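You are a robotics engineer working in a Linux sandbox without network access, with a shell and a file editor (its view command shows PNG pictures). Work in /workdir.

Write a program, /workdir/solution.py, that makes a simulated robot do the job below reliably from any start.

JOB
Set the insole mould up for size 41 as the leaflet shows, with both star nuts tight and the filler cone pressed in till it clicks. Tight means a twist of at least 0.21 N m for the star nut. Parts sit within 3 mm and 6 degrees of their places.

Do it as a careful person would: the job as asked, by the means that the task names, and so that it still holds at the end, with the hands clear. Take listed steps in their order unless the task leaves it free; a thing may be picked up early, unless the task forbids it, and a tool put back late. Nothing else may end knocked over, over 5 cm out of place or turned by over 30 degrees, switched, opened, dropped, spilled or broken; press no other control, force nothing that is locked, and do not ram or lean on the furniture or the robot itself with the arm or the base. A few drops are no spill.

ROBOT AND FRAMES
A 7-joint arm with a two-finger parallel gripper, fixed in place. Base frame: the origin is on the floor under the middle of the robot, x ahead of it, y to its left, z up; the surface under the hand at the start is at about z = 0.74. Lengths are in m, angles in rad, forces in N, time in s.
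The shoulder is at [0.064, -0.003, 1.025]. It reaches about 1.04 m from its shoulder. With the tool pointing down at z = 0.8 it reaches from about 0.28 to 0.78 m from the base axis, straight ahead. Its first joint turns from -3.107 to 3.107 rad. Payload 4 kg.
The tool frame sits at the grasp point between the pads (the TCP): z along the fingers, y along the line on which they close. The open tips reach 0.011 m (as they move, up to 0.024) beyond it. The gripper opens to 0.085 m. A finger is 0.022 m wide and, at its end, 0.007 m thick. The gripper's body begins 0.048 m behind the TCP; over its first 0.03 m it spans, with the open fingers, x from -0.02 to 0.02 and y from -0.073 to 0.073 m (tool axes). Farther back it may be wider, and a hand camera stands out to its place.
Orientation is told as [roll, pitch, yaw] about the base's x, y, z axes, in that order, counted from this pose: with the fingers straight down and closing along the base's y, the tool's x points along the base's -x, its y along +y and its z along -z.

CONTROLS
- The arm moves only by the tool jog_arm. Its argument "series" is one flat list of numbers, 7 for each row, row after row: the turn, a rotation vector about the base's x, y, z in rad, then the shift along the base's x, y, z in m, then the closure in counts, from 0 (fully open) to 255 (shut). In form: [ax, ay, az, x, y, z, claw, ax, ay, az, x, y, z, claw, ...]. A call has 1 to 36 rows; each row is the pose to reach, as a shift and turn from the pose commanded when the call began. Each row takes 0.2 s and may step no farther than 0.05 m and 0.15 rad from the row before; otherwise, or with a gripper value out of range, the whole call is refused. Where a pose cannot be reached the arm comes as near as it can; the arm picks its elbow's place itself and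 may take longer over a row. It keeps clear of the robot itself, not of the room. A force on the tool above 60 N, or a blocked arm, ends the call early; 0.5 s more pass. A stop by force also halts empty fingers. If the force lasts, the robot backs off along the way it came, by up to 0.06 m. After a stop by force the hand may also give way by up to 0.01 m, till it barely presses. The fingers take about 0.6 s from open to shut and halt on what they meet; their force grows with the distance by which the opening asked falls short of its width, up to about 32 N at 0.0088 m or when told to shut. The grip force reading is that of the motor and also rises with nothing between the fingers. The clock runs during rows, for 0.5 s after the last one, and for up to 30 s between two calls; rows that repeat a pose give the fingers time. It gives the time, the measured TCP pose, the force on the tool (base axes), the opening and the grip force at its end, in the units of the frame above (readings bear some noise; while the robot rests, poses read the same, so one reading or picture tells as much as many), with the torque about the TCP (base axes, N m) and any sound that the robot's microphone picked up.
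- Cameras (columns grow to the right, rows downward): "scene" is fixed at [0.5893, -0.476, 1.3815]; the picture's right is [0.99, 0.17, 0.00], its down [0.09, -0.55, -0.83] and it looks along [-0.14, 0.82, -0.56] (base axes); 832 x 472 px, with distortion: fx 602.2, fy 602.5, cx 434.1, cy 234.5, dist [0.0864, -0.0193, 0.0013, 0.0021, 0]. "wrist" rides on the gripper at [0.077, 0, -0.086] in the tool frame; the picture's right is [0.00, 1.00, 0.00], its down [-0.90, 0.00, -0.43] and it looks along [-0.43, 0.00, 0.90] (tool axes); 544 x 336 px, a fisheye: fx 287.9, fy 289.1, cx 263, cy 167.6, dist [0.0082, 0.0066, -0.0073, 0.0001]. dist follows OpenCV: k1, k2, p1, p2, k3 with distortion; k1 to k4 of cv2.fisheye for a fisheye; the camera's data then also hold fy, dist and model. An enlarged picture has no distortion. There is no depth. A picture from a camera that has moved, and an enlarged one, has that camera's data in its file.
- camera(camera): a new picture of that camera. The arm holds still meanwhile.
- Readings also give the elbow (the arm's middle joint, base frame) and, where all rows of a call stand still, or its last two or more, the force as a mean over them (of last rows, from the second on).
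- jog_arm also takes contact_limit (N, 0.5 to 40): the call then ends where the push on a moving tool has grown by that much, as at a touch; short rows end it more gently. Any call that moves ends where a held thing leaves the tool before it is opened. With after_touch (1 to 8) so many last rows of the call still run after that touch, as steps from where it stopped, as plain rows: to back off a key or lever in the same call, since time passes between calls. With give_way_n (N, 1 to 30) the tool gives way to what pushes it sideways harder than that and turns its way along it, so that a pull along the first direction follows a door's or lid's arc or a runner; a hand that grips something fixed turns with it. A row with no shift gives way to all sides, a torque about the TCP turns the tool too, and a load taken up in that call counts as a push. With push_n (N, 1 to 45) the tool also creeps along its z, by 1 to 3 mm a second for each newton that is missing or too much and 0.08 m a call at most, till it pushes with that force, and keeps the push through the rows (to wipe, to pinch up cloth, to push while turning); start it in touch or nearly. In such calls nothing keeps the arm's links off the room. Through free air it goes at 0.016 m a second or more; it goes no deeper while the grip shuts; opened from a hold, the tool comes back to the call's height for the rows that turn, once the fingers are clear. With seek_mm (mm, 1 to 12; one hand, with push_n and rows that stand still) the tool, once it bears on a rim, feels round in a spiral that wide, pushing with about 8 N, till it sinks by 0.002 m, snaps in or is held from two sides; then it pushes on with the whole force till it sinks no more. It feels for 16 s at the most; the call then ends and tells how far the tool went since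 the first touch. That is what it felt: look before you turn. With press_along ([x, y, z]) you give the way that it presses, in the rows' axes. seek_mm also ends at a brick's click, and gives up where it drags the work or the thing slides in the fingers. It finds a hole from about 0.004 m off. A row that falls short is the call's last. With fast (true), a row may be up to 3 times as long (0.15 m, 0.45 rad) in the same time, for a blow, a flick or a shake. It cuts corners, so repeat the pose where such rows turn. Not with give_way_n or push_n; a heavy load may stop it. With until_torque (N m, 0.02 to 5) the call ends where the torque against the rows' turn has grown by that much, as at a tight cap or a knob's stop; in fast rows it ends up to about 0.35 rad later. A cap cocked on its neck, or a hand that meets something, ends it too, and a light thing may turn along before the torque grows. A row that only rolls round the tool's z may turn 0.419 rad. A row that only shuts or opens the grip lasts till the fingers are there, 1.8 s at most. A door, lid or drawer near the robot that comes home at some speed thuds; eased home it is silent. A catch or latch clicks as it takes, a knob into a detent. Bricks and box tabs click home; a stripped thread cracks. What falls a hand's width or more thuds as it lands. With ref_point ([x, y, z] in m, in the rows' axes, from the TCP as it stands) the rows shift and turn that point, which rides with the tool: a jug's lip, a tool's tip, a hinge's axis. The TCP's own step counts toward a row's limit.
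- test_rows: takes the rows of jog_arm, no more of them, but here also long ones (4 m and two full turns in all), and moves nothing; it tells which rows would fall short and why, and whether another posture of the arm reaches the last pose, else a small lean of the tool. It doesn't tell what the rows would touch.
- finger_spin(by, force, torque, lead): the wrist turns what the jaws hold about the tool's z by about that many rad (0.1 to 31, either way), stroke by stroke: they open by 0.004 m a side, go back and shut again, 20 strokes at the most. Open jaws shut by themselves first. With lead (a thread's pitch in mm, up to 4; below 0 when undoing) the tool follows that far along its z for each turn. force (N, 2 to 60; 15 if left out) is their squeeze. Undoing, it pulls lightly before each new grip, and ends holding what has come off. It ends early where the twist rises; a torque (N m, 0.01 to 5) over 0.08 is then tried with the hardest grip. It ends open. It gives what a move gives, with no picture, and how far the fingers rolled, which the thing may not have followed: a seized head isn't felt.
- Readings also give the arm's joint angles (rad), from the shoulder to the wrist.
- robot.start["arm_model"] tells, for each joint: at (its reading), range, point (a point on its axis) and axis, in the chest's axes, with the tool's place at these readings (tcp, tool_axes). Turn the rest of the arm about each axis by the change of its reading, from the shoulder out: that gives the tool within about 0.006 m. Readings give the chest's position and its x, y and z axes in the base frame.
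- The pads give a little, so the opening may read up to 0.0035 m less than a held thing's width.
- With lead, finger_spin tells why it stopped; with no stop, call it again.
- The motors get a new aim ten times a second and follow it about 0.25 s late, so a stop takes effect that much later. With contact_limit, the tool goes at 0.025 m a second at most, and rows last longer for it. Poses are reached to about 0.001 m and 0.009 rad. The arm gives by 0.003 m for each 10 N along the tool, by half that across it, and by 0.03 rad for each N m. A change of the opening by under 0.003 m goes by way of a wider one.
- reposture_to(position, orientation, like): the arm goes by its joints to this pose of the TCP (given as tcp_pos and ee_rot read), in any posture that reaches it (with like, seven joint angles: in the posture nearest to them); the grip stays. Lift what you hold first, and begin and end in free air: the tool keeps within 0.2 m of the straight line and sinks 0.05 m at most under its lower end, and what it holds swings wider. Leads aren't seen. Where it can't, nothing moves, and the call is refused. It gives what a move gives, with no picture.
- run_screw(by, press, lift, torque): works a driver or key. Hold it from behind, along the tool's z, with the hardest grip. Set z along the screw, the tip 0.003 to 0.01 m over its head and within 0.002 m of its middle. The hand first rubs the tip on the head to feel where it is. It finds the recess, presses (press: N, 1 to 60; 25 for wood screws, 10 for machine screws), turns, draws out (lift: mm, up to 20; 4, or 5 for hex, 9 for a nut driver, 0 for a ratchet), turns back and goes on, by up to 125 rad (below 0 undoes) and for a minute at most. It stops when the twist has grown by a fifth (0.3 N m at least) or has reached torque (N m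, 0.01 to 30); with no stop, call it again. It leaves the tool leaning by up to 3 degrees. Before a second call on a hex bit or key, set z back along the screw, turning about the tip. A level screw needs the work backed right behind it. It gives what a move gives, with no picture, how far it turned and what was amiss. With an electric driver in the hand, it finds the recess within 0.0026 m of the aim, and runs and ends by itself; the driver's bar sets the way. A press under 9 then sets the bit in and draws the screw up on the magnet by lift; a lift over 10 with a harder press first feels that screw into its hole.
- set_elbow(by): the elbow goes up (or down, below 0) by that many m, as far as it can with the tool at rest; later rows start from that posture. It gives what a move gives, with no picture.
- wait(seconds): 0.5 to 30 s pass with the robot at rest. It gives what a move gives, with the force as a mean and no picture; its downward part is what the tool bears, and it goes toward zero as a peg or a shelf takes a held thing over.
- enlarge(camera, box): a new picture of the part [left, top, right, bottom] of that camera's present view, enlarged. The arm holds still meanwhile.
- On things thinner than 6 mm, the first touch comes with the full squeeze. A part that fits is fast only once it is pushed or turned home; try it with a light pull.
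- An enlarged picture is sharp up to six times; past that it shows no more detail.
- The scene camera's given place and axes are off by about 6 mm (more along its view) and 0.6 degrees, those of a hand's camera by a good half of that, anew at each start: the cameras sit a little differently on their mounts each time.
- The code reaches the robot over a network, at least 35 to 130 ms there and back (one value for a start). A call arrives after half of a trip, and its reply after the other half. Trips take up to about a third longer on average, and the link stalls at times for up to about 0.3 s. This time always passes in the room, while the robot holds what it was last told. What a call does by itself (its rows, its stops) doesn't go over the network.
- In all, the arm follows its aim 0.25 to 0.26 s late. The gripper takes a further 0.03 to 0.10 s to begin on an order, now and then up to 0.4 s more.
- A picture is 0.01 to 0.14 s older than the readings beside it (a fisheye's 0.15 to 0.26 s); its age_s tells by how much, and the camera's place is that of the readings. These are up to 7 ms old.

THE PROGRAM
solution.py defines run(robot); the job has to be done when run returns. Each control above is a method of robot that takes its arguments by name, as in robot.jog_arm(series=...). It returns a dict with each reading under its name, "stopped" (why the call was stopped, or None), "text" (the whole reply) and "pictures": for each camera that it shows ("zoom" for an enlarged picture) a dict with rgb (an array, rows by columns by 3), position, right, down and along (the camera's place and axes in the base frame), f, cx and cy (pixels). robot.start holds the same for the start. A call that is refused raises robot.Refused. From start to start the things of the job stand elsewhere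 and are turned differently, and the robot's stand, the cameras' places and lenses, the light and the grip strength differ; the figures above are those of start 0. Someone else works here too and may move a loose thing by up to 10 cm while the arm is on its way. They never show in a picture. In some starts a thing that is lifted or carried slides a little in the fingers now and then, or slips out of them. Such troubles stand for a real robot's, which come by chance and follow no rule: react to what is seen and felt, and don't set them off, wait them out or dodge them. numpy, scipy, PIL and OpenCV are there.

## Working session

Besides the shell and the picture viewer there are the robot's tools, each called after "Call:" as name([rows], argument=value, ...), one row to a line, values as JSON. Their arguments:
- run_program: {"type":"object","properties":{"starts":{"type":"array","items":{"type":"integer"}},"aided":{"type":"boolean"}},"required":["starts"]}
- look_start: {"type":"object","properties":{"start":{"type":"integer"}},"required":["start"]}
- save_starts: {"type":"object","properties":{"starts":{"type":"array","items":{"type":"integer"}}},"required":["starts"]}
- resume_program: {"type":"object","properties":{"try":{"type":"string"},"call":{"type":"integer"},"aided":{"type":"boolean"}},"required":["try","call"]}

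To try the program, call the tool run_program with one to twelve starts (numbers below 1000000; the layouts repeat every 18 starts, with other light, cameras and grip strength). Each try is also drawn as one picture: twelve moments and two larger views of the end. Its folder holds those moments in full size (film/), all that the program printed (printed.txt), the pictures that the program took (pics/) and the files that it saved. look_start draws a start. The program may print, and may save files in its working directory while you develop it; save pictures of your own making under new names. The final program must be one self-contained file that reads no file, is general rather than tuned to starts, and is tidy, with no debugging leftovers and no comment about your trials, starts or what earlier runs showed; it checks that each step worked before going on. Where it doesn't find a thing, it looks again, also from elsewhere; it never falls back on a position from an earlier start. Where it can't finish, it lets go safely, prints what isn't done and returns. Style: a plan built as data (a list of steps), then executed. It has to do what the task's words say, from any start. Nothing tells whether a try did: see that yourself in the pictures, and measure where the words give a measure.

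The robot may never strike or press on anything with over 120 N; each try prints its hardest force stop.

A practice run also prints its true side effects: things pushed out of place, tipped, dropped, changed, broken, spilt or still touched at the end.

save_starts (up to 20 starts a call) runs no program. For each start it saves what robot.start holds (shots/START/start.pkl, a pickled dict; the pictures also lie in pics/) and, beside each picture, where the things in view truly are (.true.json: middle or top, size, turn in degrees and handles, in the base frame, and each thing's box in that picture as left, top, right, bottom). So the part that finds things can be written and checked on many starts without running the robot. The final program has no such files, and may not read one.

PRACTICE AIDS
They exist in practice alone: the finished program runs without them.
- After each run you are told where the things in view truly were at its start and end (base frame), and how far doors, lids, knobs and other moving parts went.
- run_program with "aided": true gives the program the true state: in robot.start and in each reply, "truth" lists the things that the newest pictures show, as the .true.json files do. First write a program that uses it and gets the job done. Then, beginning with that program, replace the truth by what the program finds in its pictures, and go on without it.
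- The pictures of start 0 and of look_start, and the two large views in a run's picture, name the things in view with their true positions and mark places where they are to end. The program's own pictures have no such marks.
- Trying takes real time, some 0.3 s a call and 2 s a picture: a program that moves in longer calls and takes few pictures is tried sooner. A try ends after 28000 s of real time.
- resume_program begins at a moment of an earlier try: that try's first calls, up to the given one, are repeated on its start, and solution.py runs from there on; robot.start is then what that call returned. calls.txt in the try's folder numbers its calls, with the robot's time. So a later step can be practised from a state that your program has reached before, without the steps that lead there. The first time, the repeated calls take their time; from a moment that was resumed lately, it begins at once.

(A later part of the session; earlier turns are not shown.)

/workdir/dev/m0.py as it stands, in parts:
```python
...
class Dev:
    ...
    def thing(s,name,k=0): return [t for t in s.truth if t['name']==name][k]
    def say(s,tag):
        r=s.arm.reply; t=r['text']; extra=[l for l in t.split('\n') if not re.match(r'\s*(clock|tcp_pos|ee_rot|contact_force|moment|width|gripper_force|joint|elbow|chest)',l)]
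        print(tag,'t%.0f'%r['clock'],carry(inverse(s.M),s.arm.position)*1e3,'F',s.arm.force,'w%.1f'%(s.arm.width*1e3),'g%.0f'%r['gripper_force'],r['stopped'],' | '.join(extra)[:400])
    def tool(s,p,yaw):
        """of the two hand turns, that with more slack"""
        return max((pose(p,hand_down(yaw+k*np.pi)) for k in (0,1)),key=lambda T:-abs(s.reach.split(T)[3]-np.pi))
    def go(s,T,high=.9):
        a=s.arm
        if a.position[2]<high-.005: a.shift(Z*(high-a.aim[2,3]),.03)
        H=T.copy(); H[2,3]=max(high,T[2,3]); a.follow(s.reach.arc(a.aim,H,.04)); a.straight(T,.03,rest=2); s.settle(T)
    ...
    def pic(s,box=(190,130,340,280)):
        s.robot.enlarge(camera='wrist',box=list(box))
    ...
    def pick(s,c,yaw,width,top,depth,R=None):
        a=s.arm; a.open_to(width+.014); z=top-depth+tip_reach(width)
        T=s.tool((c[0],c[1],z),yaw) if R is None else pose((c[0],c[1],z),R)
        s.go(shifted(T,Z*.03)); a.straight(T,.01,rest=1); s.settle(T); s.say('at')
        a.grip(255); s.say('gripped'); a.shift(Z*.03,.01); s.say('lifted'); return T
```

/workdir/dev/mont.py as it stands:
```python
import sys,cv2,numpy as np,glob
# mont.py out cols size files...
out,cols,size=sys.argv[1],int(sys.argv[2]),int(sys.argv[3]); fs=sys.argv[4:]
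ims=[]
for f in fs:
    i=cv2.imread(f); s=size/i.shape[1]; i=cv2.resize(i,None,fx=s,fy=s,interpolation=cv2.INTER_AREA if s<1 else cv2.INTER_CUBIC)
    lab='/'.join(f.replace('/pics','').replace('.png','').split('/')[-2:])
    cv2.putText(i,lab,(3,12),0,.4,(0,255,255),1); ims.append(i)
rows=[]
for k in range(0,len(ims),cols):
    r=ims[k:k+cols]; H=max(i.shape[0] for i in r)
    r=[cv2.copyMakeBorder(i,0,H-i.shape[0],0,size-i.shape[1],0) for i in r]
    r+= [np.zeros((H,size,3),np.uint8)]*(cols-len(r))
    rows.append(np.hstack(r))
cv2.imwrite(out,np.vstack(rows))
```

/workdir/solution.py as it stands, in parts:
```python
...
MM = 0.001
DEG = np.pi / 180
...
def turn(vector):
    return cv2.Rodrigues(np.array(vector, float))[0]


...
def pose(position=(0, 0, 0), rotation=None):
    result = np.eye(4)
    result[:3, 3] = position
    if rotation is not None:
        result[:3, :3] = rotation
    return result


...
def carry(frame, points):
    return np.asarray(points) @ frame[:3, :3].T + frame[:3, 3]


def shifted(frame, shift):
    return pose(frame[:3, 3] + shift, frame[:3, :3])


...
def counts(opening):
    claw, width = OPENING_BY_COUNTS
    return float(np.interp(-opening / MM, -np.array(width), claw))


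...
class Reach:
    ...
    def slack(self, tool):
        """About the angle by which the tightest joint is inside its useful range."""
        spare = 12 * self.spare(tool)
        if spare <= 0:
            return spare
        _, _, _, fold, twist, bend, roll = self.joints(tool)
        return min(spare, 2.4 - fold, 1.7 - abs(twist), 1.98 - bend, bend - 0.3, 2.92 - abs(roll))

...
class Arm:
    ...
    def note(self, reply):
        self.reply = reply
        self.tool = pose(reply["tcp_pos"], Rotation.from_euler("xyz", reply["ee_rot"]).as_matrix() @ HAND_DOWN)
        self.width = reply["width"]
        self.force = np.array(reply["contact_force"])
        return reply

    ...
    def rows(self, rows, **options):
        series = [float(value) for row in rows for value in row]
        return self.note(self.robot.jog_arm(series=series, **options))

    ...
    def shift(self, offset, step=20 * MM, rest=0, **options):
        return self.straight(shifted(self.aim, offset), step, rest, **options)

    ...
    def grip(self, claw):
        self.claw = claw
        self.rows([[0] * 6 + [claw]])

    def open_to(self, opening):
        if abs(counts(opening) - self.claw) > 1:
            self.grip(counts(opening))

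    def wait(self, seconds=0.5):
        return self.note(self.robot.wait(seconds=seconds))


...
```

```bash
cd /workdir; head -42 runs/014_start9/printed.txt | cut -c1-250 | sed 's/stopped in row.*asked.*//' ; python3 dev/mont.py dev/v/a.png 4 400 runs/014_start9/pics/*zoom*.png
```

```text
heel core [0.219, 0.443, 0.747] 97.0 0
  settle 1 [ 0.3 -0.2 -0.3] [-0.8 -3.5 -2.1]
  settle 1 [ 0.5 -0.1  0.1] [-0.8 -3.5 -2.1]
at t19 [ -66.8 -121.1  771. ] F [ 0.2 -0.2 -0.5] w41.7 g0 None mean force: [0.32, 0.02, -0.22]
gripped t20 [ -66.8 -121.3  770.9] F [-0.2  0.8  0.2] w28.0 g24 None mean force: [0.0, -0.09, 0.03]
lifted t22 [ -67.  -121.9  800.9] F [-0.7 -1.  -0.2] w28.0 g23 None 
  slack 0.6591995974524985
  settle 2 [ 0.9 -0.6 -0.6] [-1.5 -4.2 -2.1]
over t30 [-95.    0.3 793.3] F [-0.2  0.5 -0.2] w28.0 g24 None mean force: [0.24, 0.07, -0.13]
touch t31 [-95.9  -0.3 788.7] F [0.2 0.  0.7] w28.0 g23 
seek t38 [-95.4  -1.3 784.9] F [ 0.5 -0.7  1.1] w28.0 g24 stopped in row 3: it sank and bears again, or is held from two sides; the commanded pose is now the measured one mean force: [-0.3, -1.31, 6.85] | the tool went since the first touch: [-0.0006
open t39 [-95.1  -0.9 785.3] F [2.3 0.3 0.5] w35.5 g0 None mean force: [1.4, 0.76, 0.37]
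arch core [0.716, 0.31, 0.747] -96.0 0
  settle 1 [0.4 0.  0. ] [ 0.   0.  -2.5]
  settle 1 [0.2 0.  0.3] [ 0.   0.  -2.5]
at t52 [373.9 143.9 771.6] F [ 0.1 -0.4 -0.7] w35.9 g0 None mean force: [-0.23, -0.37, -0.15]
gripped t54 [373.8 143.8 771.5] F [ 0.   0.5 -0.3] w20.7 g24 None mean force: [-0.34, -0.04, 0.24]
lifted t55 [372.7 144.  801.4] F [-0.5  0.1 -1. ] w20.7 g24 None 
  slack 0.5994932741451884
  settle 1 [-0.1 -0.2  0.2] [ 2.8 -2.9  1.9]
over t63 [-40.   -3.8 794.5] F [ 0.4  0.2 -0.4] w20.7 g24 None mean force: [0.14, 0.04, -0.39]
touch t64 [-40.2  -4.  785.7] F [-0.4  0.5  0.7] w20.7 g24 
seek t82 [-40.2  -3.9 785.5] F [-0.1 -0.2  7. ] w20.7 g24 None mean force: [-0.59, 0.04, 7.61] | the tool went since the first touch: [0.0001, 0.0001, -0.0001]
open t83 [-40.1  -4.1 785.5] F [0.5 0.6 0.1] w29.2 g0 None mean force: [0.11, 0.17, 0.17]
gold size plug [0.487, 0.118, 0.765] -43.0 0
  settle 2 [-0.3 -0.4 -0.7] [ 5.2 -7.6 -2.1]
  settle 2 [ 0.   0.  -0.6] [ 5.2 -7.6 -2.1]
at t103 [ 352.8 -154.4  788.8] F [-0.3  0.3  0.3] w32.4 g0 None mean force: [-0.01, 0.17, -0.06]
gripped t104 [ 352.8 -154.3  789. ] F [-0.2  0.2 -0.1] w18.2 g24 None mean force: [-0.05, -0.18, -0.06]
lifted t106 [ 352.7 -153.9  819. ] F [ 0.2 -0.1 -0.7] w18.2 g24 None 
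  slack 0.5648277035511926
  settle 1 [-0.1 -0.4  0.3] [-8.4  5.8 -7.2]
over t116 [ 14.3  -3.4 794.7] F [-0.9 -0.1 -0.4] w18.2 g24 None mean force: [-0.24, 0.3, -0.61]
touch t118 [ 14.1  -2.7 785.1] F [0.5 0.2 0.4] w18.2 g23 
seek t135 [ 14.3  -3.  784.8] F [-3.   3.8  7.1] w18.2 g24 None mean force: [-0.38, -0.82, 7.37] | the tool went since the first touch: [-0.0001, -0.0005, -0.0002]
open t136 [ 14.3  -3.  784.9] F [ 0.5  0.3 -0.4] w26.2 g0 None mean force: [-0.15, 0.02, 0.31]
toe core [0.391, 0.209, 0.765] 169.0 0
  settle 2 [-0.1  0.1  0.3] [  8.4  -4.4 -10.8]
  settle 2 [-0.5 -0.5 -0.2] [  8.4  -4.4 -10.8]
at t156 [ 220.6 -160.9  789.2] F [-0.5  0.3  0.1] w30.9 g0 None mean force: [-0.15, -0.01, -0.26]
gripped t157 [ 220.6 -161.   789.2] F [ 0.  -0.6 -0.6] w16.6 g24 None mean force: [0.09, -0.14, -0.06]
lifted t158 [ 219.4 -160.9  819.6] F [-0.1  0.  -0.7] w16.6 g24 None 
```

View /workdir/dev/v/a.png

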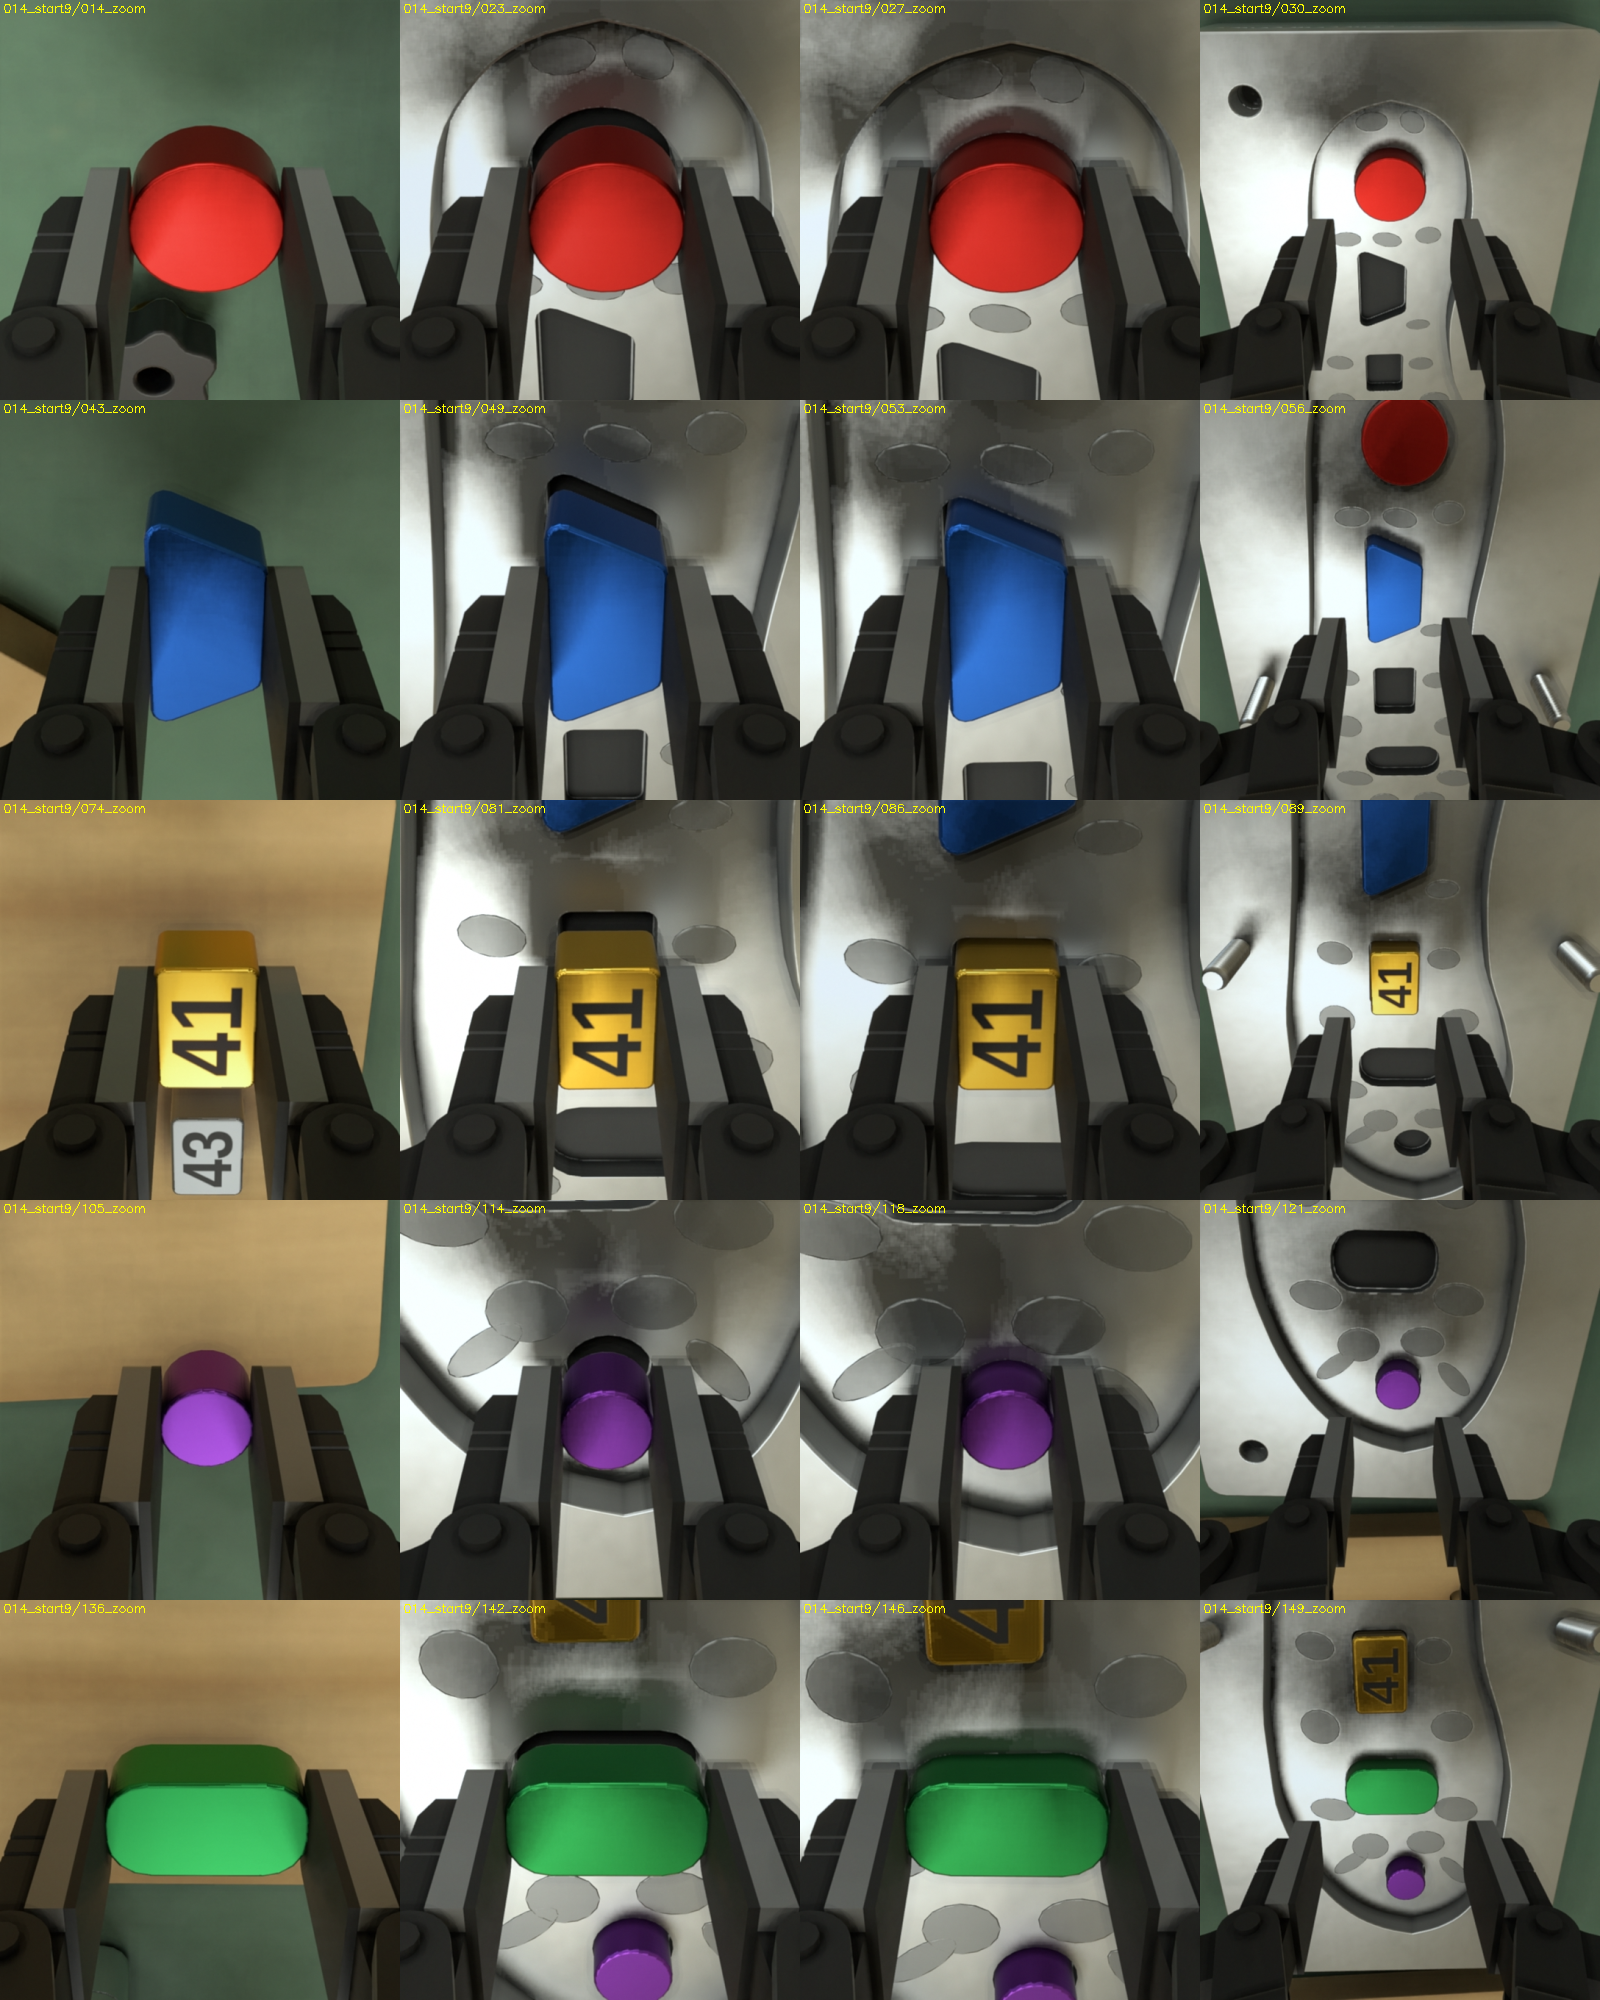

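```bash
cd /workdir; cat > dev/m2.py <<'E'
import json
def run(robot):
    global TRUTH; TRUTH=json.load(open('/workdir/shots/9/pics/000_scene.true.json'))['things']
    d=Dev(robot); a=d.arm
    for k,spot in enumerate(((-132.5,-50.5),(132.5,-50.5))):
        t=d.thing('guide pin',k); print('pin',t['centre'])
        T=d.pick(t['centre'],d.myaw,10*MM,t['foot_top_z'][1],14*MM); d.pic()
        p=carry(d.M,[spot[0]*MM,spot[1]*MM,T[2,3]-t['foot_top_z'][0]+.768]); G=d.tool(p,d.myaw)
        d.go(shifted(G,Z*.005)); d.say('over'); d.pic()
        a.shift(-Z*.035,.004,contact_limit=3); d.say('touch')
        a.rows([[0]*6+[255]]*3,push_n=10,seek_mm=4); d.say('seek'); a.aim=a.tool; d.pic()
        a.open_to(.02); d.say('open'); a.shift(Z*.04,.01,rest=2); d.pic((150,60,390,300))
    t=d.thing('clear mould plate'); yaw=t['yaw']*DEG
    T=d.pick(t['centre'],yaw,16*MM,t['foot_top_z'][1],24*MM); a.wait(1); d.say('weigh'); print(a.reply['moment']); robot.camera(camera='wrist')
    p=carry(d.M,[0,0,T[2,3]-t['foot_top_z'][0]+.794]); G=pose(p,turn(Z*(d.myaw-yaw))@T[:3,:3]); print(d.reach.slack(G))
    d.go(shifted(G,Z*.005)); d.say('over'); robot.camera(camera='wrist')
    a.shift(-Z*.035,.004,contact_limit=3); d.say('touch'); robot.camera(camera='wrist')
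    a.rows([[0]*6+[255]]*3,push_n=10,seek_mm=4); d.say('seek'); a.aim=a.tool; robot.camera(camera='wrist')
    a.open_to(.03); d.say('open'); a.shift(Z*.1,.02,rest=2); robot.camera(camera='wrist'); robot.enlarge(camera='scene',box=[340,150,560,330])
E
sed -i "s/extra=\[l for l in t.split('\\\\n') if not re.match(r'/extra=[l for l in t.split('\\\\n') if not re.match(r'stopped|/; s/r\['stopped'\],/str(r['stopped'])[:70],/" dev/m0.py; grep -n extra dev/m0.py; cat src/10* src/30* src/40* dev/m0.py dev/m2.py > solution.py; tail -3 runs/014_start9/calls.txt
```

```text
11:        r=s.arm.reply; t=r['text']; extra=[l for l in t.split('\n') if not re.match(r'stopped|\s*(clock|tcp_pos|ee_rot|contact_force|moment|width|gripper_force|joint|elbow|chest)',l)]
12:        print(tag,'t%.0f'%r['clock'],carry(inverse(s.M),s.arm.position)*1e3,'F',s.arm.force,'w%.1f'%(s.arm.width*1e3),'g%.0f'%r['gripper_force'],str(r['stopped'])[:70],' | '.join(extra)[:400])
122 231.4 s jog_arm
123 233.4 s jog_arm
124 233.4 s enlarge
```

Call:
resume_program(try="runs/014_start9", call=124)

```text
start 9: the program ran to its end; ended at 393 s after 83 calls; force stops 0; side effects: none; picture: runs/015_start9/film.png
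truly, at the start (base frame, m): insole mould middle [0.353, 0.479, 0.767], turned -46.0 degrees; heel core middle [0.219, 0.443, 0.747], turned 97.0 degrees; arch core middle [0.716, 0.31, 0.747], turned -96.0 degrees; gold size plug middle [0.487, 0.118, 0.765], turned -43.0 degrees; ball core middle [0.458, 0.241, 0.765], turned -43.0 degrees; toe core middle [0.391, 0.209, 0.765], turned 169.0 degrees; guide pin middle [0.546, 0.343, 0.767], turned 137.0 degrees; guide pin middle [0.619, 0.275, 0.767], turned 137.0 degrees; clear mould plate middle [0.068, 0.686, 0.783], turned 42.0 degrees; star nut middle [0.254, 0.388, 0.749], turned 65.0 degrees; star nut middle [0.05, 0.497, 0.758], turned 126.0 degrees; filler cone middle [0.334, 0.322, 0.764], turned 4.0 degrees; grey size plug middle [0.443, 0.159, 0.765], turned -43.0 degrees; mould parts board middle [0.515, 0.236, 0.749], turned -43.0 degrees
truly, at the end (base frame, m): insole mould middle [0.353, 0.479, 0.767], turned -46.0 degrees; heel core middle [0.286, 0.548, 0.761], turned 97.0 degrees; arch core middle [0.323, 0.505, 0.761], turned -46.0 degrees; gold size plug middle [0.361, 0.467, 0.761], turned 135.0 degrees; ball core middle [0.394, 0.437, 0.761], turned 133.0 degrees; toe core middle [0.43, 0.409, 0.761], turned -8.0 degrees; guide pin middle [0.225, 0.539, 0.776], turned 10.0 degrees; guide pin middle [0.409, 0.35, 0.776], turned 9.0 degrees; clear mould plate middle [0.353, 0.48, 0.789], turned -46.0 degrees; star nut middle [0.254, 0.388, 0.749], turned 65.0 degrees; star nut middle [0.05, 0.497, 0.758], turned 126.0 degrees; filler cone middle [0.334, 0.322, 0.764], turned 4.0 degrees; mould leaflet middle [0.526, 0.685, 0.873], turned -31.0 degrees; mould parts board middle [0.515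, 0.236, 0.749], turned -43.0 degrees; mould lid board middle [0.096, 0.655, 0.751], turned -48.0 degrees; grey size plug middle [0.443, 0.159, 0.765], turned -43.0 degrees
[1.1 0.6 0.4] w9.9 g24 None 
  settle 2 [-0.7 -0.4 -0.1] [ 1.4 -1.4 -3.1]
over t264 [-132.7  -51.3  828.4] F [-0.5 -0.5 -0.5] w9.9 g24 None mean force: [0.13, -0.09, -0.39]
touch t267 [-132.   -50.9  809.1] F [ 1.3  0.1 -0.3] w9.9 g24 stopped in row 7: the force on the tool changed by as much as was aske 
seek t284 [-129.7  -50.4  805.1] F [-3.1 -0.4  8.3] w9.9 g24 None mean force: [-0.79, -0.38, 7.44] | the tool went since the first touch: [0.0022, -0.0015, -0.0041]
open t285 [-129.9  -50.4  805. ] F [-0.5 -0.5  0.7] w19.7 g0 None mean force: [-0.18, 0.07, 0.07]
pin [0.619, 0.275, 0.767]
  settle 2 [ 0.  -1.   0.4] [ 4.9 -0.8 -3.7]
  settle 2 [ 0.  -0.4 -0.6] [ 4.9 -0.8 -3.7]
at t306 [331.8  49.4 799.9] F [1.1 0.1 0. ] w24.2 g0 None mean force: [-0.18, 0.12, 0.09]
gripped t307 [331.9  49.3 799.9] F [-0.4  0.4  0. ] w10.0 g24 None mean force: [0.15, -0.02, 0.02]
lifted t308 [330.7  50.  830.2] F [-0.3  0.  -0.1] w10.0 g24 None 
  settle 2 [ 0.1 -0.1  0. ] [-5.  -2.  -0.2]
over t319 [132.6 -50.5 828.5] F [-0.9 -0.2 -0.7] w10.0 g23 None mean force: [-0.01, -0.27, -0.41]
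touch t322 [132.8 -50.3 808.3] F [1.  0.3 0.5] w10.0 g24 stopped in row 7: the force on the tool changed by as much as was aske 
seek t339 [129.4 -48.8 804.7] F [ 1.3 -7.3  6.9] w10.0 g24 None mean force: [0.65, 0.57, 7.64] | the tool went since the first touch: [-0.0011, 0.0034, -0.0035]
open t340 [128.9 -48.5 804.9] F [ 0.2 -0.6 -0.4] w19.6 g0 None mean force: [-0.02, -0.33, 0.26]
  settle 1 [-0.2 -0.2 -0.3] [  0.6 -15.6   3.5]
  settle 2 [-0.4  0.2 -0.2] [  0.6 -15.6   3.5]
at t356 [-347.3  -61.4  803.2] F [ 0.1  0.6 -0.1] w29.9 g0 None mean force: [0.18, 0.03, 0.45]
gripped t356 [-346.9  -61.4  803.2] F [ 0.2 -0.7  0.8] w16.0 g24 None mean force: [0.36, -0.5, 0.47]
lifted t358 [-347.7  -61.5  833.8] F [ 0.5  0.4 -5.2] w16.0 g24 None 
weigh t360 [-347.7  -61.4  833.3] F [ 0.4  0.2 -5. ] w16.0 g23 None mean force: [0.08, -0.07, -4.79]
[-0.01, -0.02, 0.01]
0.6786978605882141
  settle 2 [-0.9  0.1  0.2] [-12.7   0.2   0.2]
over t369 [ -0.7  -0.6 839.6] F [ 0.3 -0.9 -4.6] w16.0 g23 None mean force: [-0.09, 0.1, -4.49]
touch t371 [ -0.3  -0.6 809.7] F [-0.2  0.1 -4.6] w16.0 g24 stopped in row 9: the force on the tool changed by as much as was aske 
seek t389 [ -2.1   1.3 808.2] F [-7.5 -8.5  5.8] w16.0 g24 None mean force: [-0.13, 0.48, 3.2] | the tool went since the first touch: [0.0, 0.0022, -0.0011]
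open t390 [ -1.9   0.8 808.5] F [0.5 0.3 0. ] w30.9 g0 None mean force: [-0.19, 0.02, -0.39]
```

```bash
cd /workdir; python3 dev/mont.py dev/v/a.png 4 400 $(ls runs/015_start9/pics/*.png | tail -14)
```

```text
(no output)
```

View /workdir/dev/v/a.png

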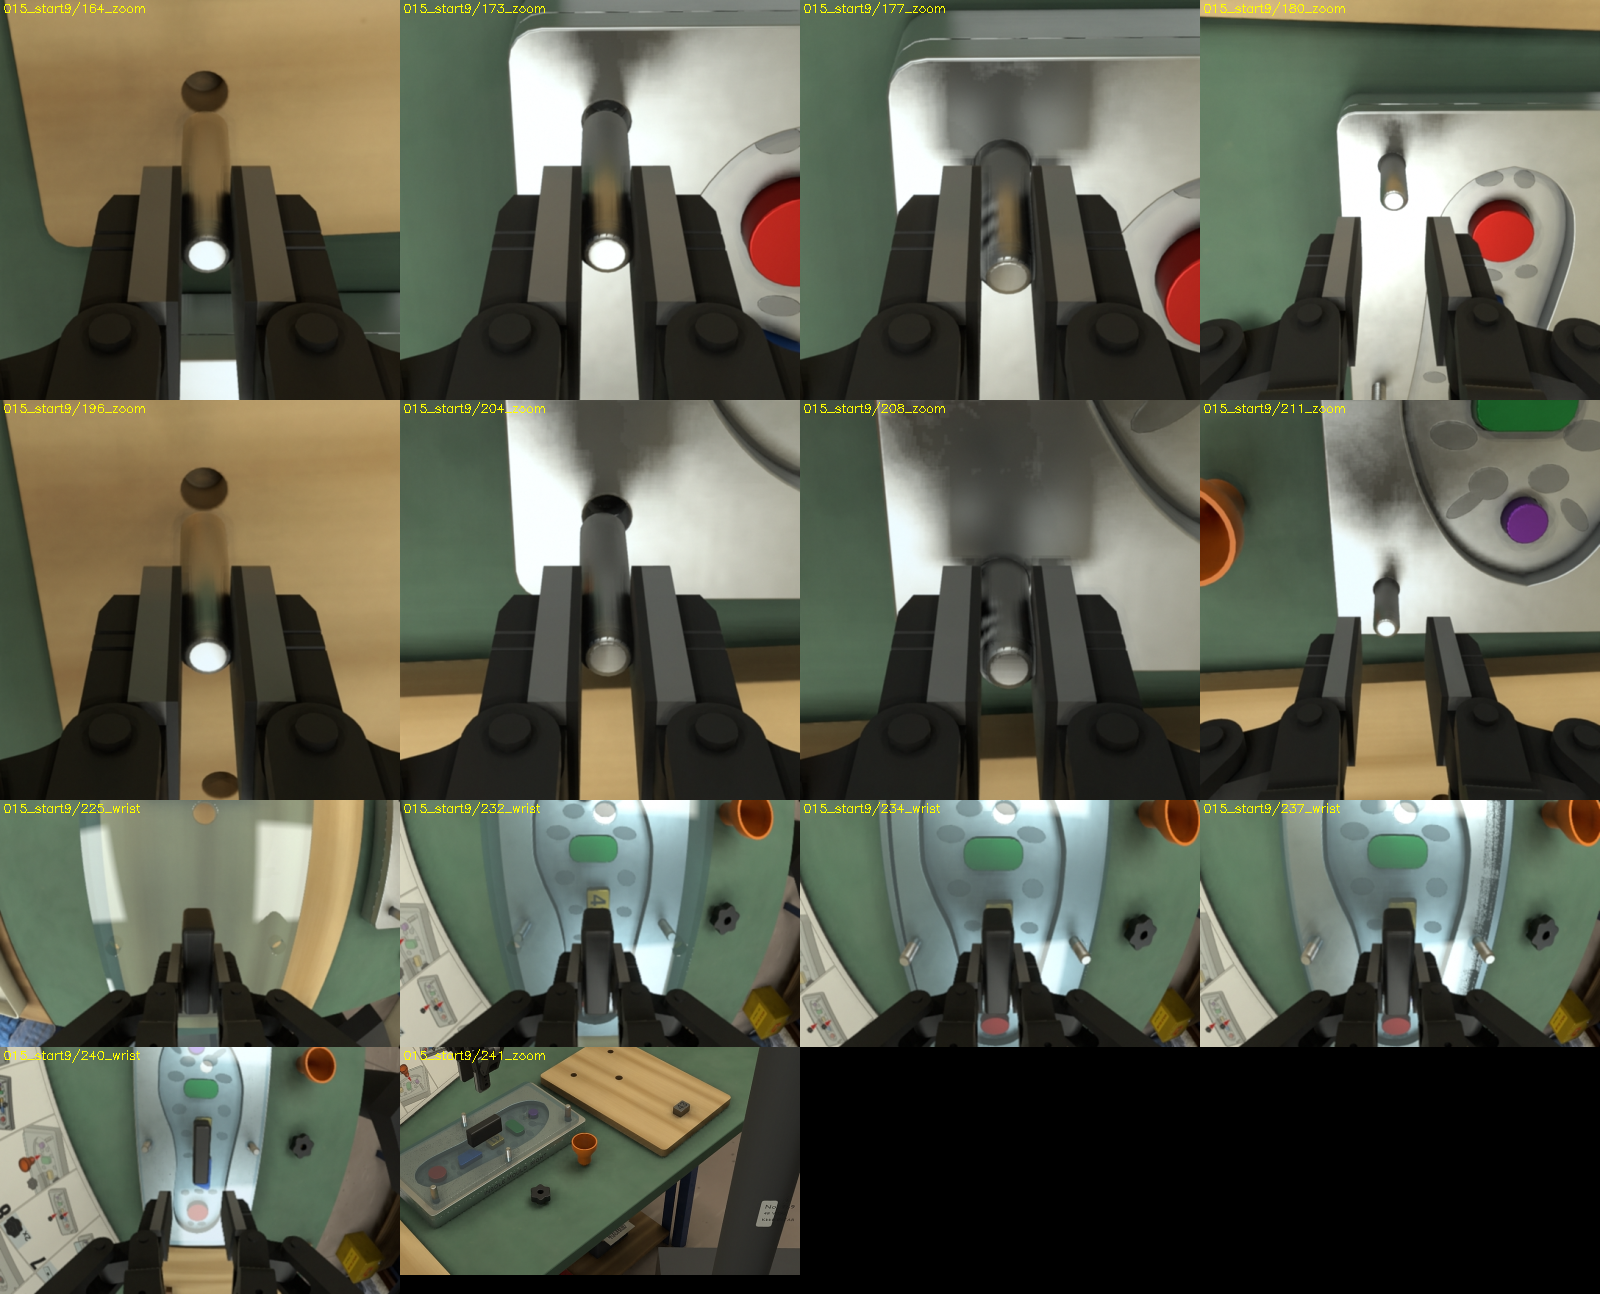

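```bash
cd /workdir; cat > dev/m3.py <<'E'
import json
def run(robot):
    global TRUTH; TRUTH=json.load(open('/workdir/shots/9/pics/000_scene.true.json'))['things']
    d=Dev(robot); a=d.arm
    for k,spot in enumerate(((0,-57),)):
        t=d.thing('star nut',k); print('nut',t['centre'],t['yaw'])
        T=d.pick(t['centre'],t['yaw']*DEG,28*MM,t['foot_top_z'][1],10*MM); d.pic()
        p=carry(d.M,[spot[0]*MM,spot[1]*MM,T[2,3]-t['foot_top_z'][0]+.794]); G=d.tool(p,d.myaw)
        d.go(shifted(G,Z*.005)); d.say('over'); d.pic()
        a.shift(-Z*.025,.004,contact_limit=3); d.say('touch'); d.pic()
        for n in range(4):
            a.note(robot.finger_spin(by=25,lead=1.25,torque=.3)); d.say('spin'); print(a.reply['stopped'],a.reply['moment'],a.reply['joint angles'][-1],[k for k in a.reply]); d.pic()
            if a.reply['stopped']: break
        a.aim=a.tool; a.claw=counts(.04); a.shift(Z*.05,.01,rest=2); d.pic((150,60,390,300))
E
cat src/10* src/30* src/40* dev/m0.py dev/m3.py > solution.py; tail -1 runs/015_start9/calls.txt
```

```text
207 392.6 s enlarge
```

Call:
resume_program(try="runs/015_start9", call=207)

```text
start 9: the program ran to its end; ended at 589 s after 25 calls; force stops 0; side effects: none; picture: runs/016_start9/film.png
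truly, at the start (base frame, m): insole mould middle [0.353, 0.479, 0.767], turned -46.0 degrees; heel core middle [0.219, 0.443, 0.747], turned 97.0 degrees; arch core middle [0.716, 0.31, 0.747], turned -96.0 degrees; gold size plug middle [0.487, 0.118, 0.765], turned -43.0 degrees; ball core middle [0.458, 0.241, 0.765], turned -43.0 degrees; toe core middle [0.391, 0.209, 0.765], turned 169.0 degrees; guide pin middle [0.546, 0.343, 0.767], turned 137.0 degrees; guide pin middle [0.619, 0.275, 0.767], turned 137.0 degrees; clear mould plate middle [0.068, 0.686, 0.783], turned 42.0 degrees; star nut middle [0.254, 0.388, 0.749], turned 65.0 degrees; star nut middle [0.05, 0.497, 0.758], turned 126.0 degrees; filler cone middle [0.334, 0.322, 0.764], turned 4.0 degrees; grey size plug middle [0.443, 0.159, 0.765], turned -43.0 degrees; mould parts board middle [0.515, 0.236, 0.749], turned -43.0 degrees
truly, at the end (base frame, m): insole mould middle [0.353, 0.479, 0.767], turned -46.0 degrees; heel core middle [0.286, 0.547, 0.761], turned 97.0 degrees; arch core middle [0.323, 0.505, 0.761], turned -46.0 degrees; gold size plug middle [0.361, 0.467, 0.761], turned 135.0 degrees; ball core middle [0.394, 0.437, 0.761], turned 134.0 degrees; toe core middle [0.43, 0.409, 0.761], turned -8.0 degrees; guide pin middle [0.225, 0.539, 0.776], turned 10.0 degrees; guide pin middle [0.409, 0.35, 0.776], turned 9.0 degrees; clear mould plate middle [0.353, 0.48, 0.789], turned -46.0 degrees; star nut middle [0.312, 0.439, 0.788], turned 114.0 degrees; star nut middle [0.05, 0.497, 0.758], turned 126.0 degrees; filler cone middle [0.334, 0.322, 0.764], turned 4.0 degrees; mould parts board middle [0.515, 0.236, 0.749], turned -43.0 degrees; mould leaflet middle [0.526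, 0.685, 0.873], turned -31.0 degrees; grey size plug middle [0.443, 0.159, 0.765], turned -43.0 degrees; mould lid board middle [0.096, 0.655, 0.751], turned -48.0 degrees
nut [0.254, 0.388, 0.749] 65.0
  settle 2 [0.2 0.  0. ] [-1.   2.7  0.1]
  settle 1 [ 0.4 -0.1  0.1] [-1.   2.7  0.1]
at t404 [  -3.  -134.2  773. ] F [-0.2 -0.5  0.8] w41.7 g0 None mean force: [0.04, -0.22, -0.06]
gripped t405 [  -3.  -134.2  772.8] F [-0.3  0.1 -0.4] w28.3 g24 None mean force: [-0.03, -0.12, 0.01]
lifted t406 [  -3.3 -134.3  803.5] F [-0.5  0.4 -0.9] w28.3 g24 None 
  settle 1 [ 0.1 -0.3  0.1] [-2.8  0.1 -3.2]
over t413 [  0.3 -57.1 832. ] F [-0.5  0.  -0.3] w28.3 g23 None mean force: [-0.32, -0.14, -0.27]
touch t415 [  0.5 -57.1 819.3] F [0.4 0.2 0.8] w28.3 g24 stopped in row 5: the force on the tool changed by as much as was aske 
spin t479 [  0.2 -57.1 815.8] F [-0.4 -0.3 -0.1] w42.7 g0 None mean force: [-0.02, 0.08, -0.11] | fingers rolled: 17.453 | strokes: 6
None [0.02, 0.01, -0.03] -3.072 ['stopped', 'text', 'clock', 'tcp_pos', 'ee_rot', 'contact_force', 'mean force', 'moment', 'width', 'gripper_force', 'joint angles', 'elbow', 'chest position', 'chest axes', 'fingers rolled', 'strokes', 'pictures']
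spin t550 [  0.2 -57.4 813.4] F [-0.5 -0.9 -0.5] w42.7 g0 None mean force: [0.06, 0.07, 0.11] | fingers rolled: 15.708 | strokes: 6
None [-0.04, 0.0, 0.04] -3.065 ['stopped', 'text', 'clock', 'tcp_pos', 'ee_rot', 'contact_force', 'mean force', 'moment', 'width', 'gripper_force', 'joint angles', 'elbow', 'chest position', 'chest axes', 'fingers rolled', 'strokes', 'pictures']
spin t587 [  0.5 -57.1 812.9] F [-0.8 -0.5 -0.5] w42.7 g0 the twist at the wrist rose to the torque asked for mean force: [-0.08, 0.14, -0.04] | fingers rolled: 4.712 | strokes: 4
the twist at the wrist rose to the torque asked for [-0.01, -0.01, 0.01] -1.077 ['stopped', 'text', 'clock', 'tcp_pos', 'ee_rot', 'contact_force', 'mean force', 'moment', 'width', 'gripper_force', 'joint angles', 'elbow', 'chest position', 'chest axes', 'fingers rolled', 'strokes', 'pictures']
```

```bash
cd /workdir; python3 dev/mont.py dev/v/a.png 4 400 $(ls runs/016_start9/pics/*.png | tail -7)
```

```text
(no output)
```

View /workdir/dev/v/a.png

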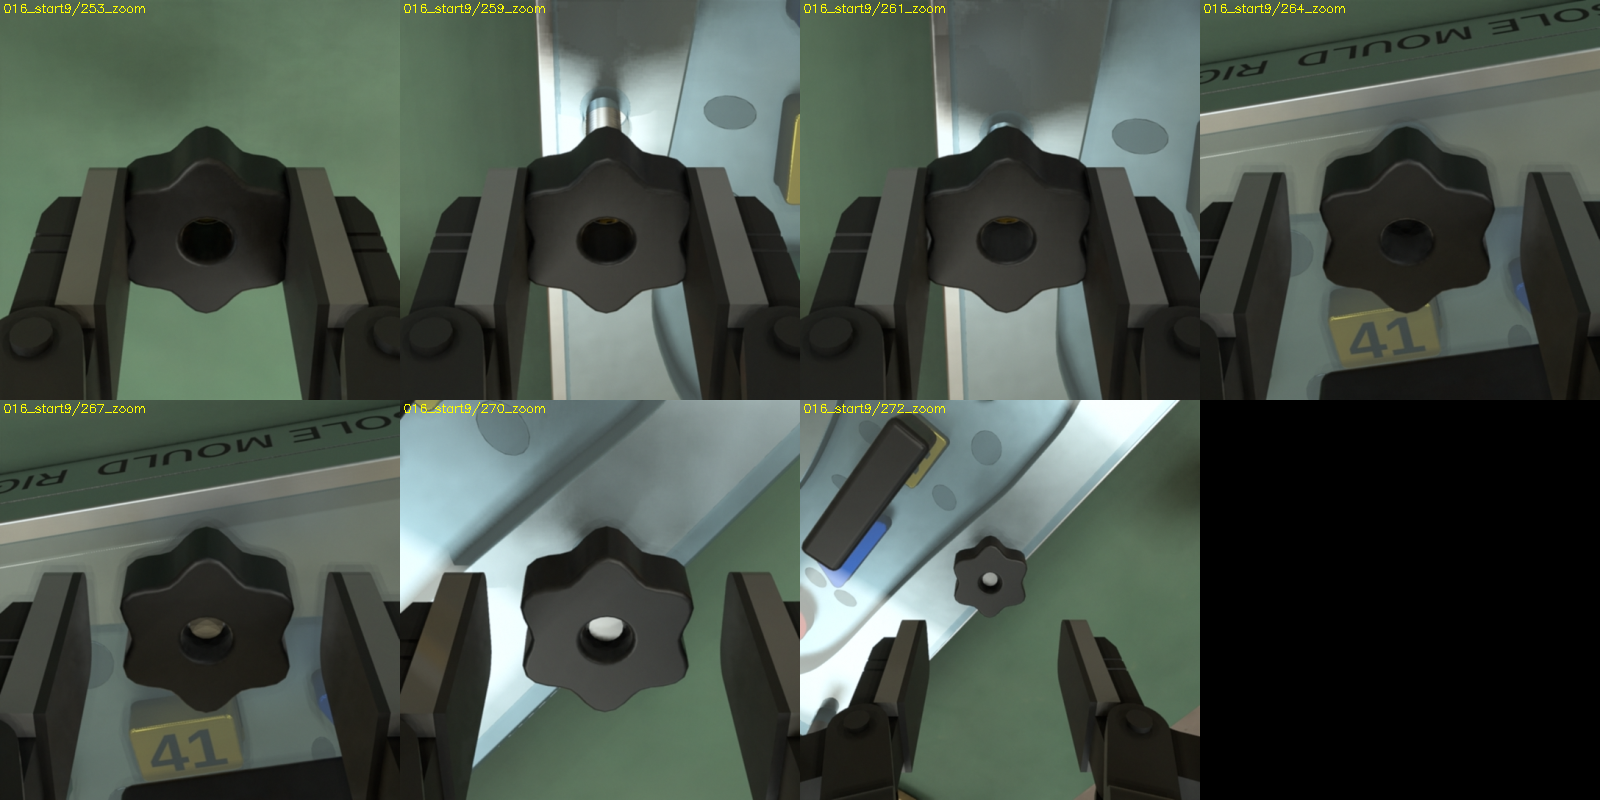

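```bash
cd /workdir; cat > dev/m4.py <<'E'
import json
def run(robot):
    global TRUTH; TRUTH=json.load(open('/workdir/shots/9/pics/000_scene.true.json'))['things']
    d=Dev(robot); a=d.arm; np.set_printoptions(precision=2)
    # check the twist on the first nut
    a.shift(-Z*.05,.01,rest=2); a.grip(255); d.say('regrip'); a.wait(1); print(a.reply['moment'])
    for k in range(4):
        a.rows([[0,0,-.02*(i+1),0,0,0,255] for i in range(2)]+[[0,0,-.04,0,0,0,255]]*2); print(a.reply['moment'],a.reply['joint angles'][-1],a.width,a.reply['ee_rot'][2])
        if abs(a.reply['moment'][2])>.27: break
    a.aim=a.tool; a.open_to(.042); a.shift(Z*.05,.01)
    t=d.thing('filler cone'); print('cone',t['centre'],t['yaw'])
    T=d.pick(t['centre'],d.myaw,40*MM,t['foot_top_z'][1],14*MM); d.pic((170,90,360,280))
    p=carry(d.M,[83.3*MM,-4*MM,T[2,3]-t['foot_top_z'][0]+.779]); G=d.tool(p,d.myaw)
    d.go(shifted(G,Z*.005)); d.say('over'); d.pic((170,90,360,280))
    a.shift(-Z*.025,.004,contact_limit=3); d.say('touch'); d.pic((170,90,360,280))
    for f in (6,10,15,20,26,32):
        a.rows([[0]*6+[255]]*8,push_n=f); d.say('push%d'%f); 
        if 'click' in a.reply['text']: print(a.reply['text'],list(a.reply)); break
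    d.pic((170,90,360,280)); a.aim=a.tool; a.open_to(.054); d.say('open'); a.shift(Z*.05,.01,rest=2); d.pic((150,60,390,300)); robot.enlarge(camera='scene',box=[340,150,560,330])
E
cat src/10* src/30* src/40* dev/m0.py dev/m4.py > solution.py; tail -1 runs/016_start9/calls.txt
```

```text
232 589.2 s enlarge
```

Call:
resume_program(try="runs/016_start9", call=232)

```text
start 9: the program ran to its end; ended at 640 s after 36 calls; force stops 0; side effects: none; picture: runs/017_start9/film.png
truly, at the start (base frame, m): insole mould middle [0.353, 0.479, 0.767], turned -46.0 degrees; heel core middle [0.219, 0.443, 0.747], turned 97.0 degrees; arch core middle [0.716, 0.31, 0.747], turned -96.0 degrees; gold size plug middle [0.487, 0.118, 0.765], turned -43.0 degrees; ball core middle [0.458, 0.241, 0.765], turned -43.0 degrees; toe core middle [0.391, 0.209, 0.765], turned 169.0 degrees; guide pin middle [0.546, 0.343, 0.767], turned 137.0 degrees; guide pin middle [0.619, 0.275, 0.767], turned 137.0 degrees; clear mould plate middle [0.068, 0.686, 0.783], turned 42.0 degrees; star nut middle [0.254, 0.388, 0.749], turned 65.0 degrees; star nut middle [0.05, 0.497, 0.758], turned 126.0 degrees; filler cone middle [0.334, 0.322, 0.764], turned 4.0 degrees; grey size plug middle [0.443, 0.159, 0.765], turned -43.0 degrees; mould parts board middle [0.515, 0.236, 0.749], turned -43.0 degrees
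truly, at the end (base frame, m): insole mould middle [0.353, 0.479, 0.767], turned -46.0 degrees; heel core middle [0.286, 0.547, 0.761], turned 97.0 degrees; arch core middle [0.323, 0.505, 0.761], turned -46.0 degrees; gold size plug middle [0.361, 0.467, 0.761], turned 135.0 degrees; ball core middle [0.394, 0.437, 0.761], turned 134.0 degrees; toe core middle [0.43, 0.409, 0.761], turned -8.0 degrees; guide pin middle [0.225, 0.539, 0.776], turned 10.0 degrees; guide pin middle [0.409, 0.35, 0.776], turned 9.0 degrees; clear mould plate middle [0.353, 0.48, 0.789], turned -46.0 degrees; star nut middle [0.312, 0.439, 0.788], turned 113.0 degrees; star nut middle [0.05, 0.497, 0.758], turned 126.0 degrees; filler cone middle [0.408, 0.418, 0.794], turned -5.0 degrees; mould parts board middle [0.515, 0.236, 0.749], turned -43.0 degrees; grey size plug middle [0.443, 0.159, 0.765], turned -43.0 degrees; mould leaflet middle [0.526, 0.685, 0.873], turned -31.0 degrees; mould lid board middle [0.096, 0.655, 0.751], turned -48.0 degrees
regrip t592 [  0.5  -56.78 813.2 ] F [0.1 0.  1.7] w28.3 g24 None mean force: [-0.53, -0.08, 0.58]
[0.24, -0.05, 0.0]
[0.13, -0.09, 0.37] -1.101 0.0283 3.016
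cone [0.334, 0.322, 0.764] 4.0
  settle 2 [-0.5   0.4   0.06] [ 2.08 -2.16 -5.15]
  settle 0 [-0.1   0.2  -0.44] [ 2.08 -2.16 -5.15]
at t611 [  99.52 -122.66  797.2 ] F [-0.4  0.3 -0.7] w54.4 g0 None 
gripped t613 [  99.45 -122.59  798.  ] F [-0.3 -0.2  0.5] w39.5 g24 None mean force: [-0.04, 0.13, 0.22]
lifted t614 [  99.66 -122.52  826.9 ] F [ 0.6  0.2 -1. ] w39.5 g24 None 
  settle 2 [0.31 0.3  0.16] [ 2.08 -2.16 -5.15]
over t620 [ 83.3   -3.57 841.8 ] F [ 1.  -0.5  0.1] w39.5 g23 None mean force: [0.04, -0.08, -0.11]
touch t622 [ 81.95  -3.38 828.1 ] F [ 0.7  1.9 -1.2] w39.5 g24 stopped in row 6: the force on the tool changed by as much as was aske heard: snap
push6 t624 [ 82.03  -3.45 828.1 ] F [-1.7  1.5  6.9] w39.5 g24 None mean force: [-1.27, 1.26, 5.74]
push10 t626 [ 82.03  -3.45 828.1 ] F [-3.1  0.2  9.7] w39.5 g24 None mean force: [-2.03, 0.01, 9.27]
push15 t629 [ 82.31  -3.3  825.3 ] F [-2.5 -0.6 14.2] w39.5 g23 None mean force: [-2.75, -1.08, 13.19]
push20 t631 [ 83.01  -3.15 811.3 ] F [-2.5 -1.4 12.1] w39.5 g22 None mean force: [-2.84, -1.45, 13.16]
push26 t633 [ 83.08  -3.22 801.6 ] F [-5.9 -6.7 24.4] w38.3 g20 None mean force: [-4.12, -4.75, 20.92]
push32 t635 [ 83.15  -3.15 801.6 ] F [-6.6 -7.5 31.7] w38.3 g20 None mean force: [-6.37, -7.99, 31.38]
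open t637 [ 83.22  -3.21 801.6 ] F [-0.2  0.   0.4] w54.3 g0 None mean force: [-0.07, -0.08, 0.17] | heard: pop
```

```bash
cd /workdir; python3 dev/mont.py dev/v/a.png 3 400 $(ls runs/017_start9/pics/*.png | tail -6)
```

```text
(no output)
```

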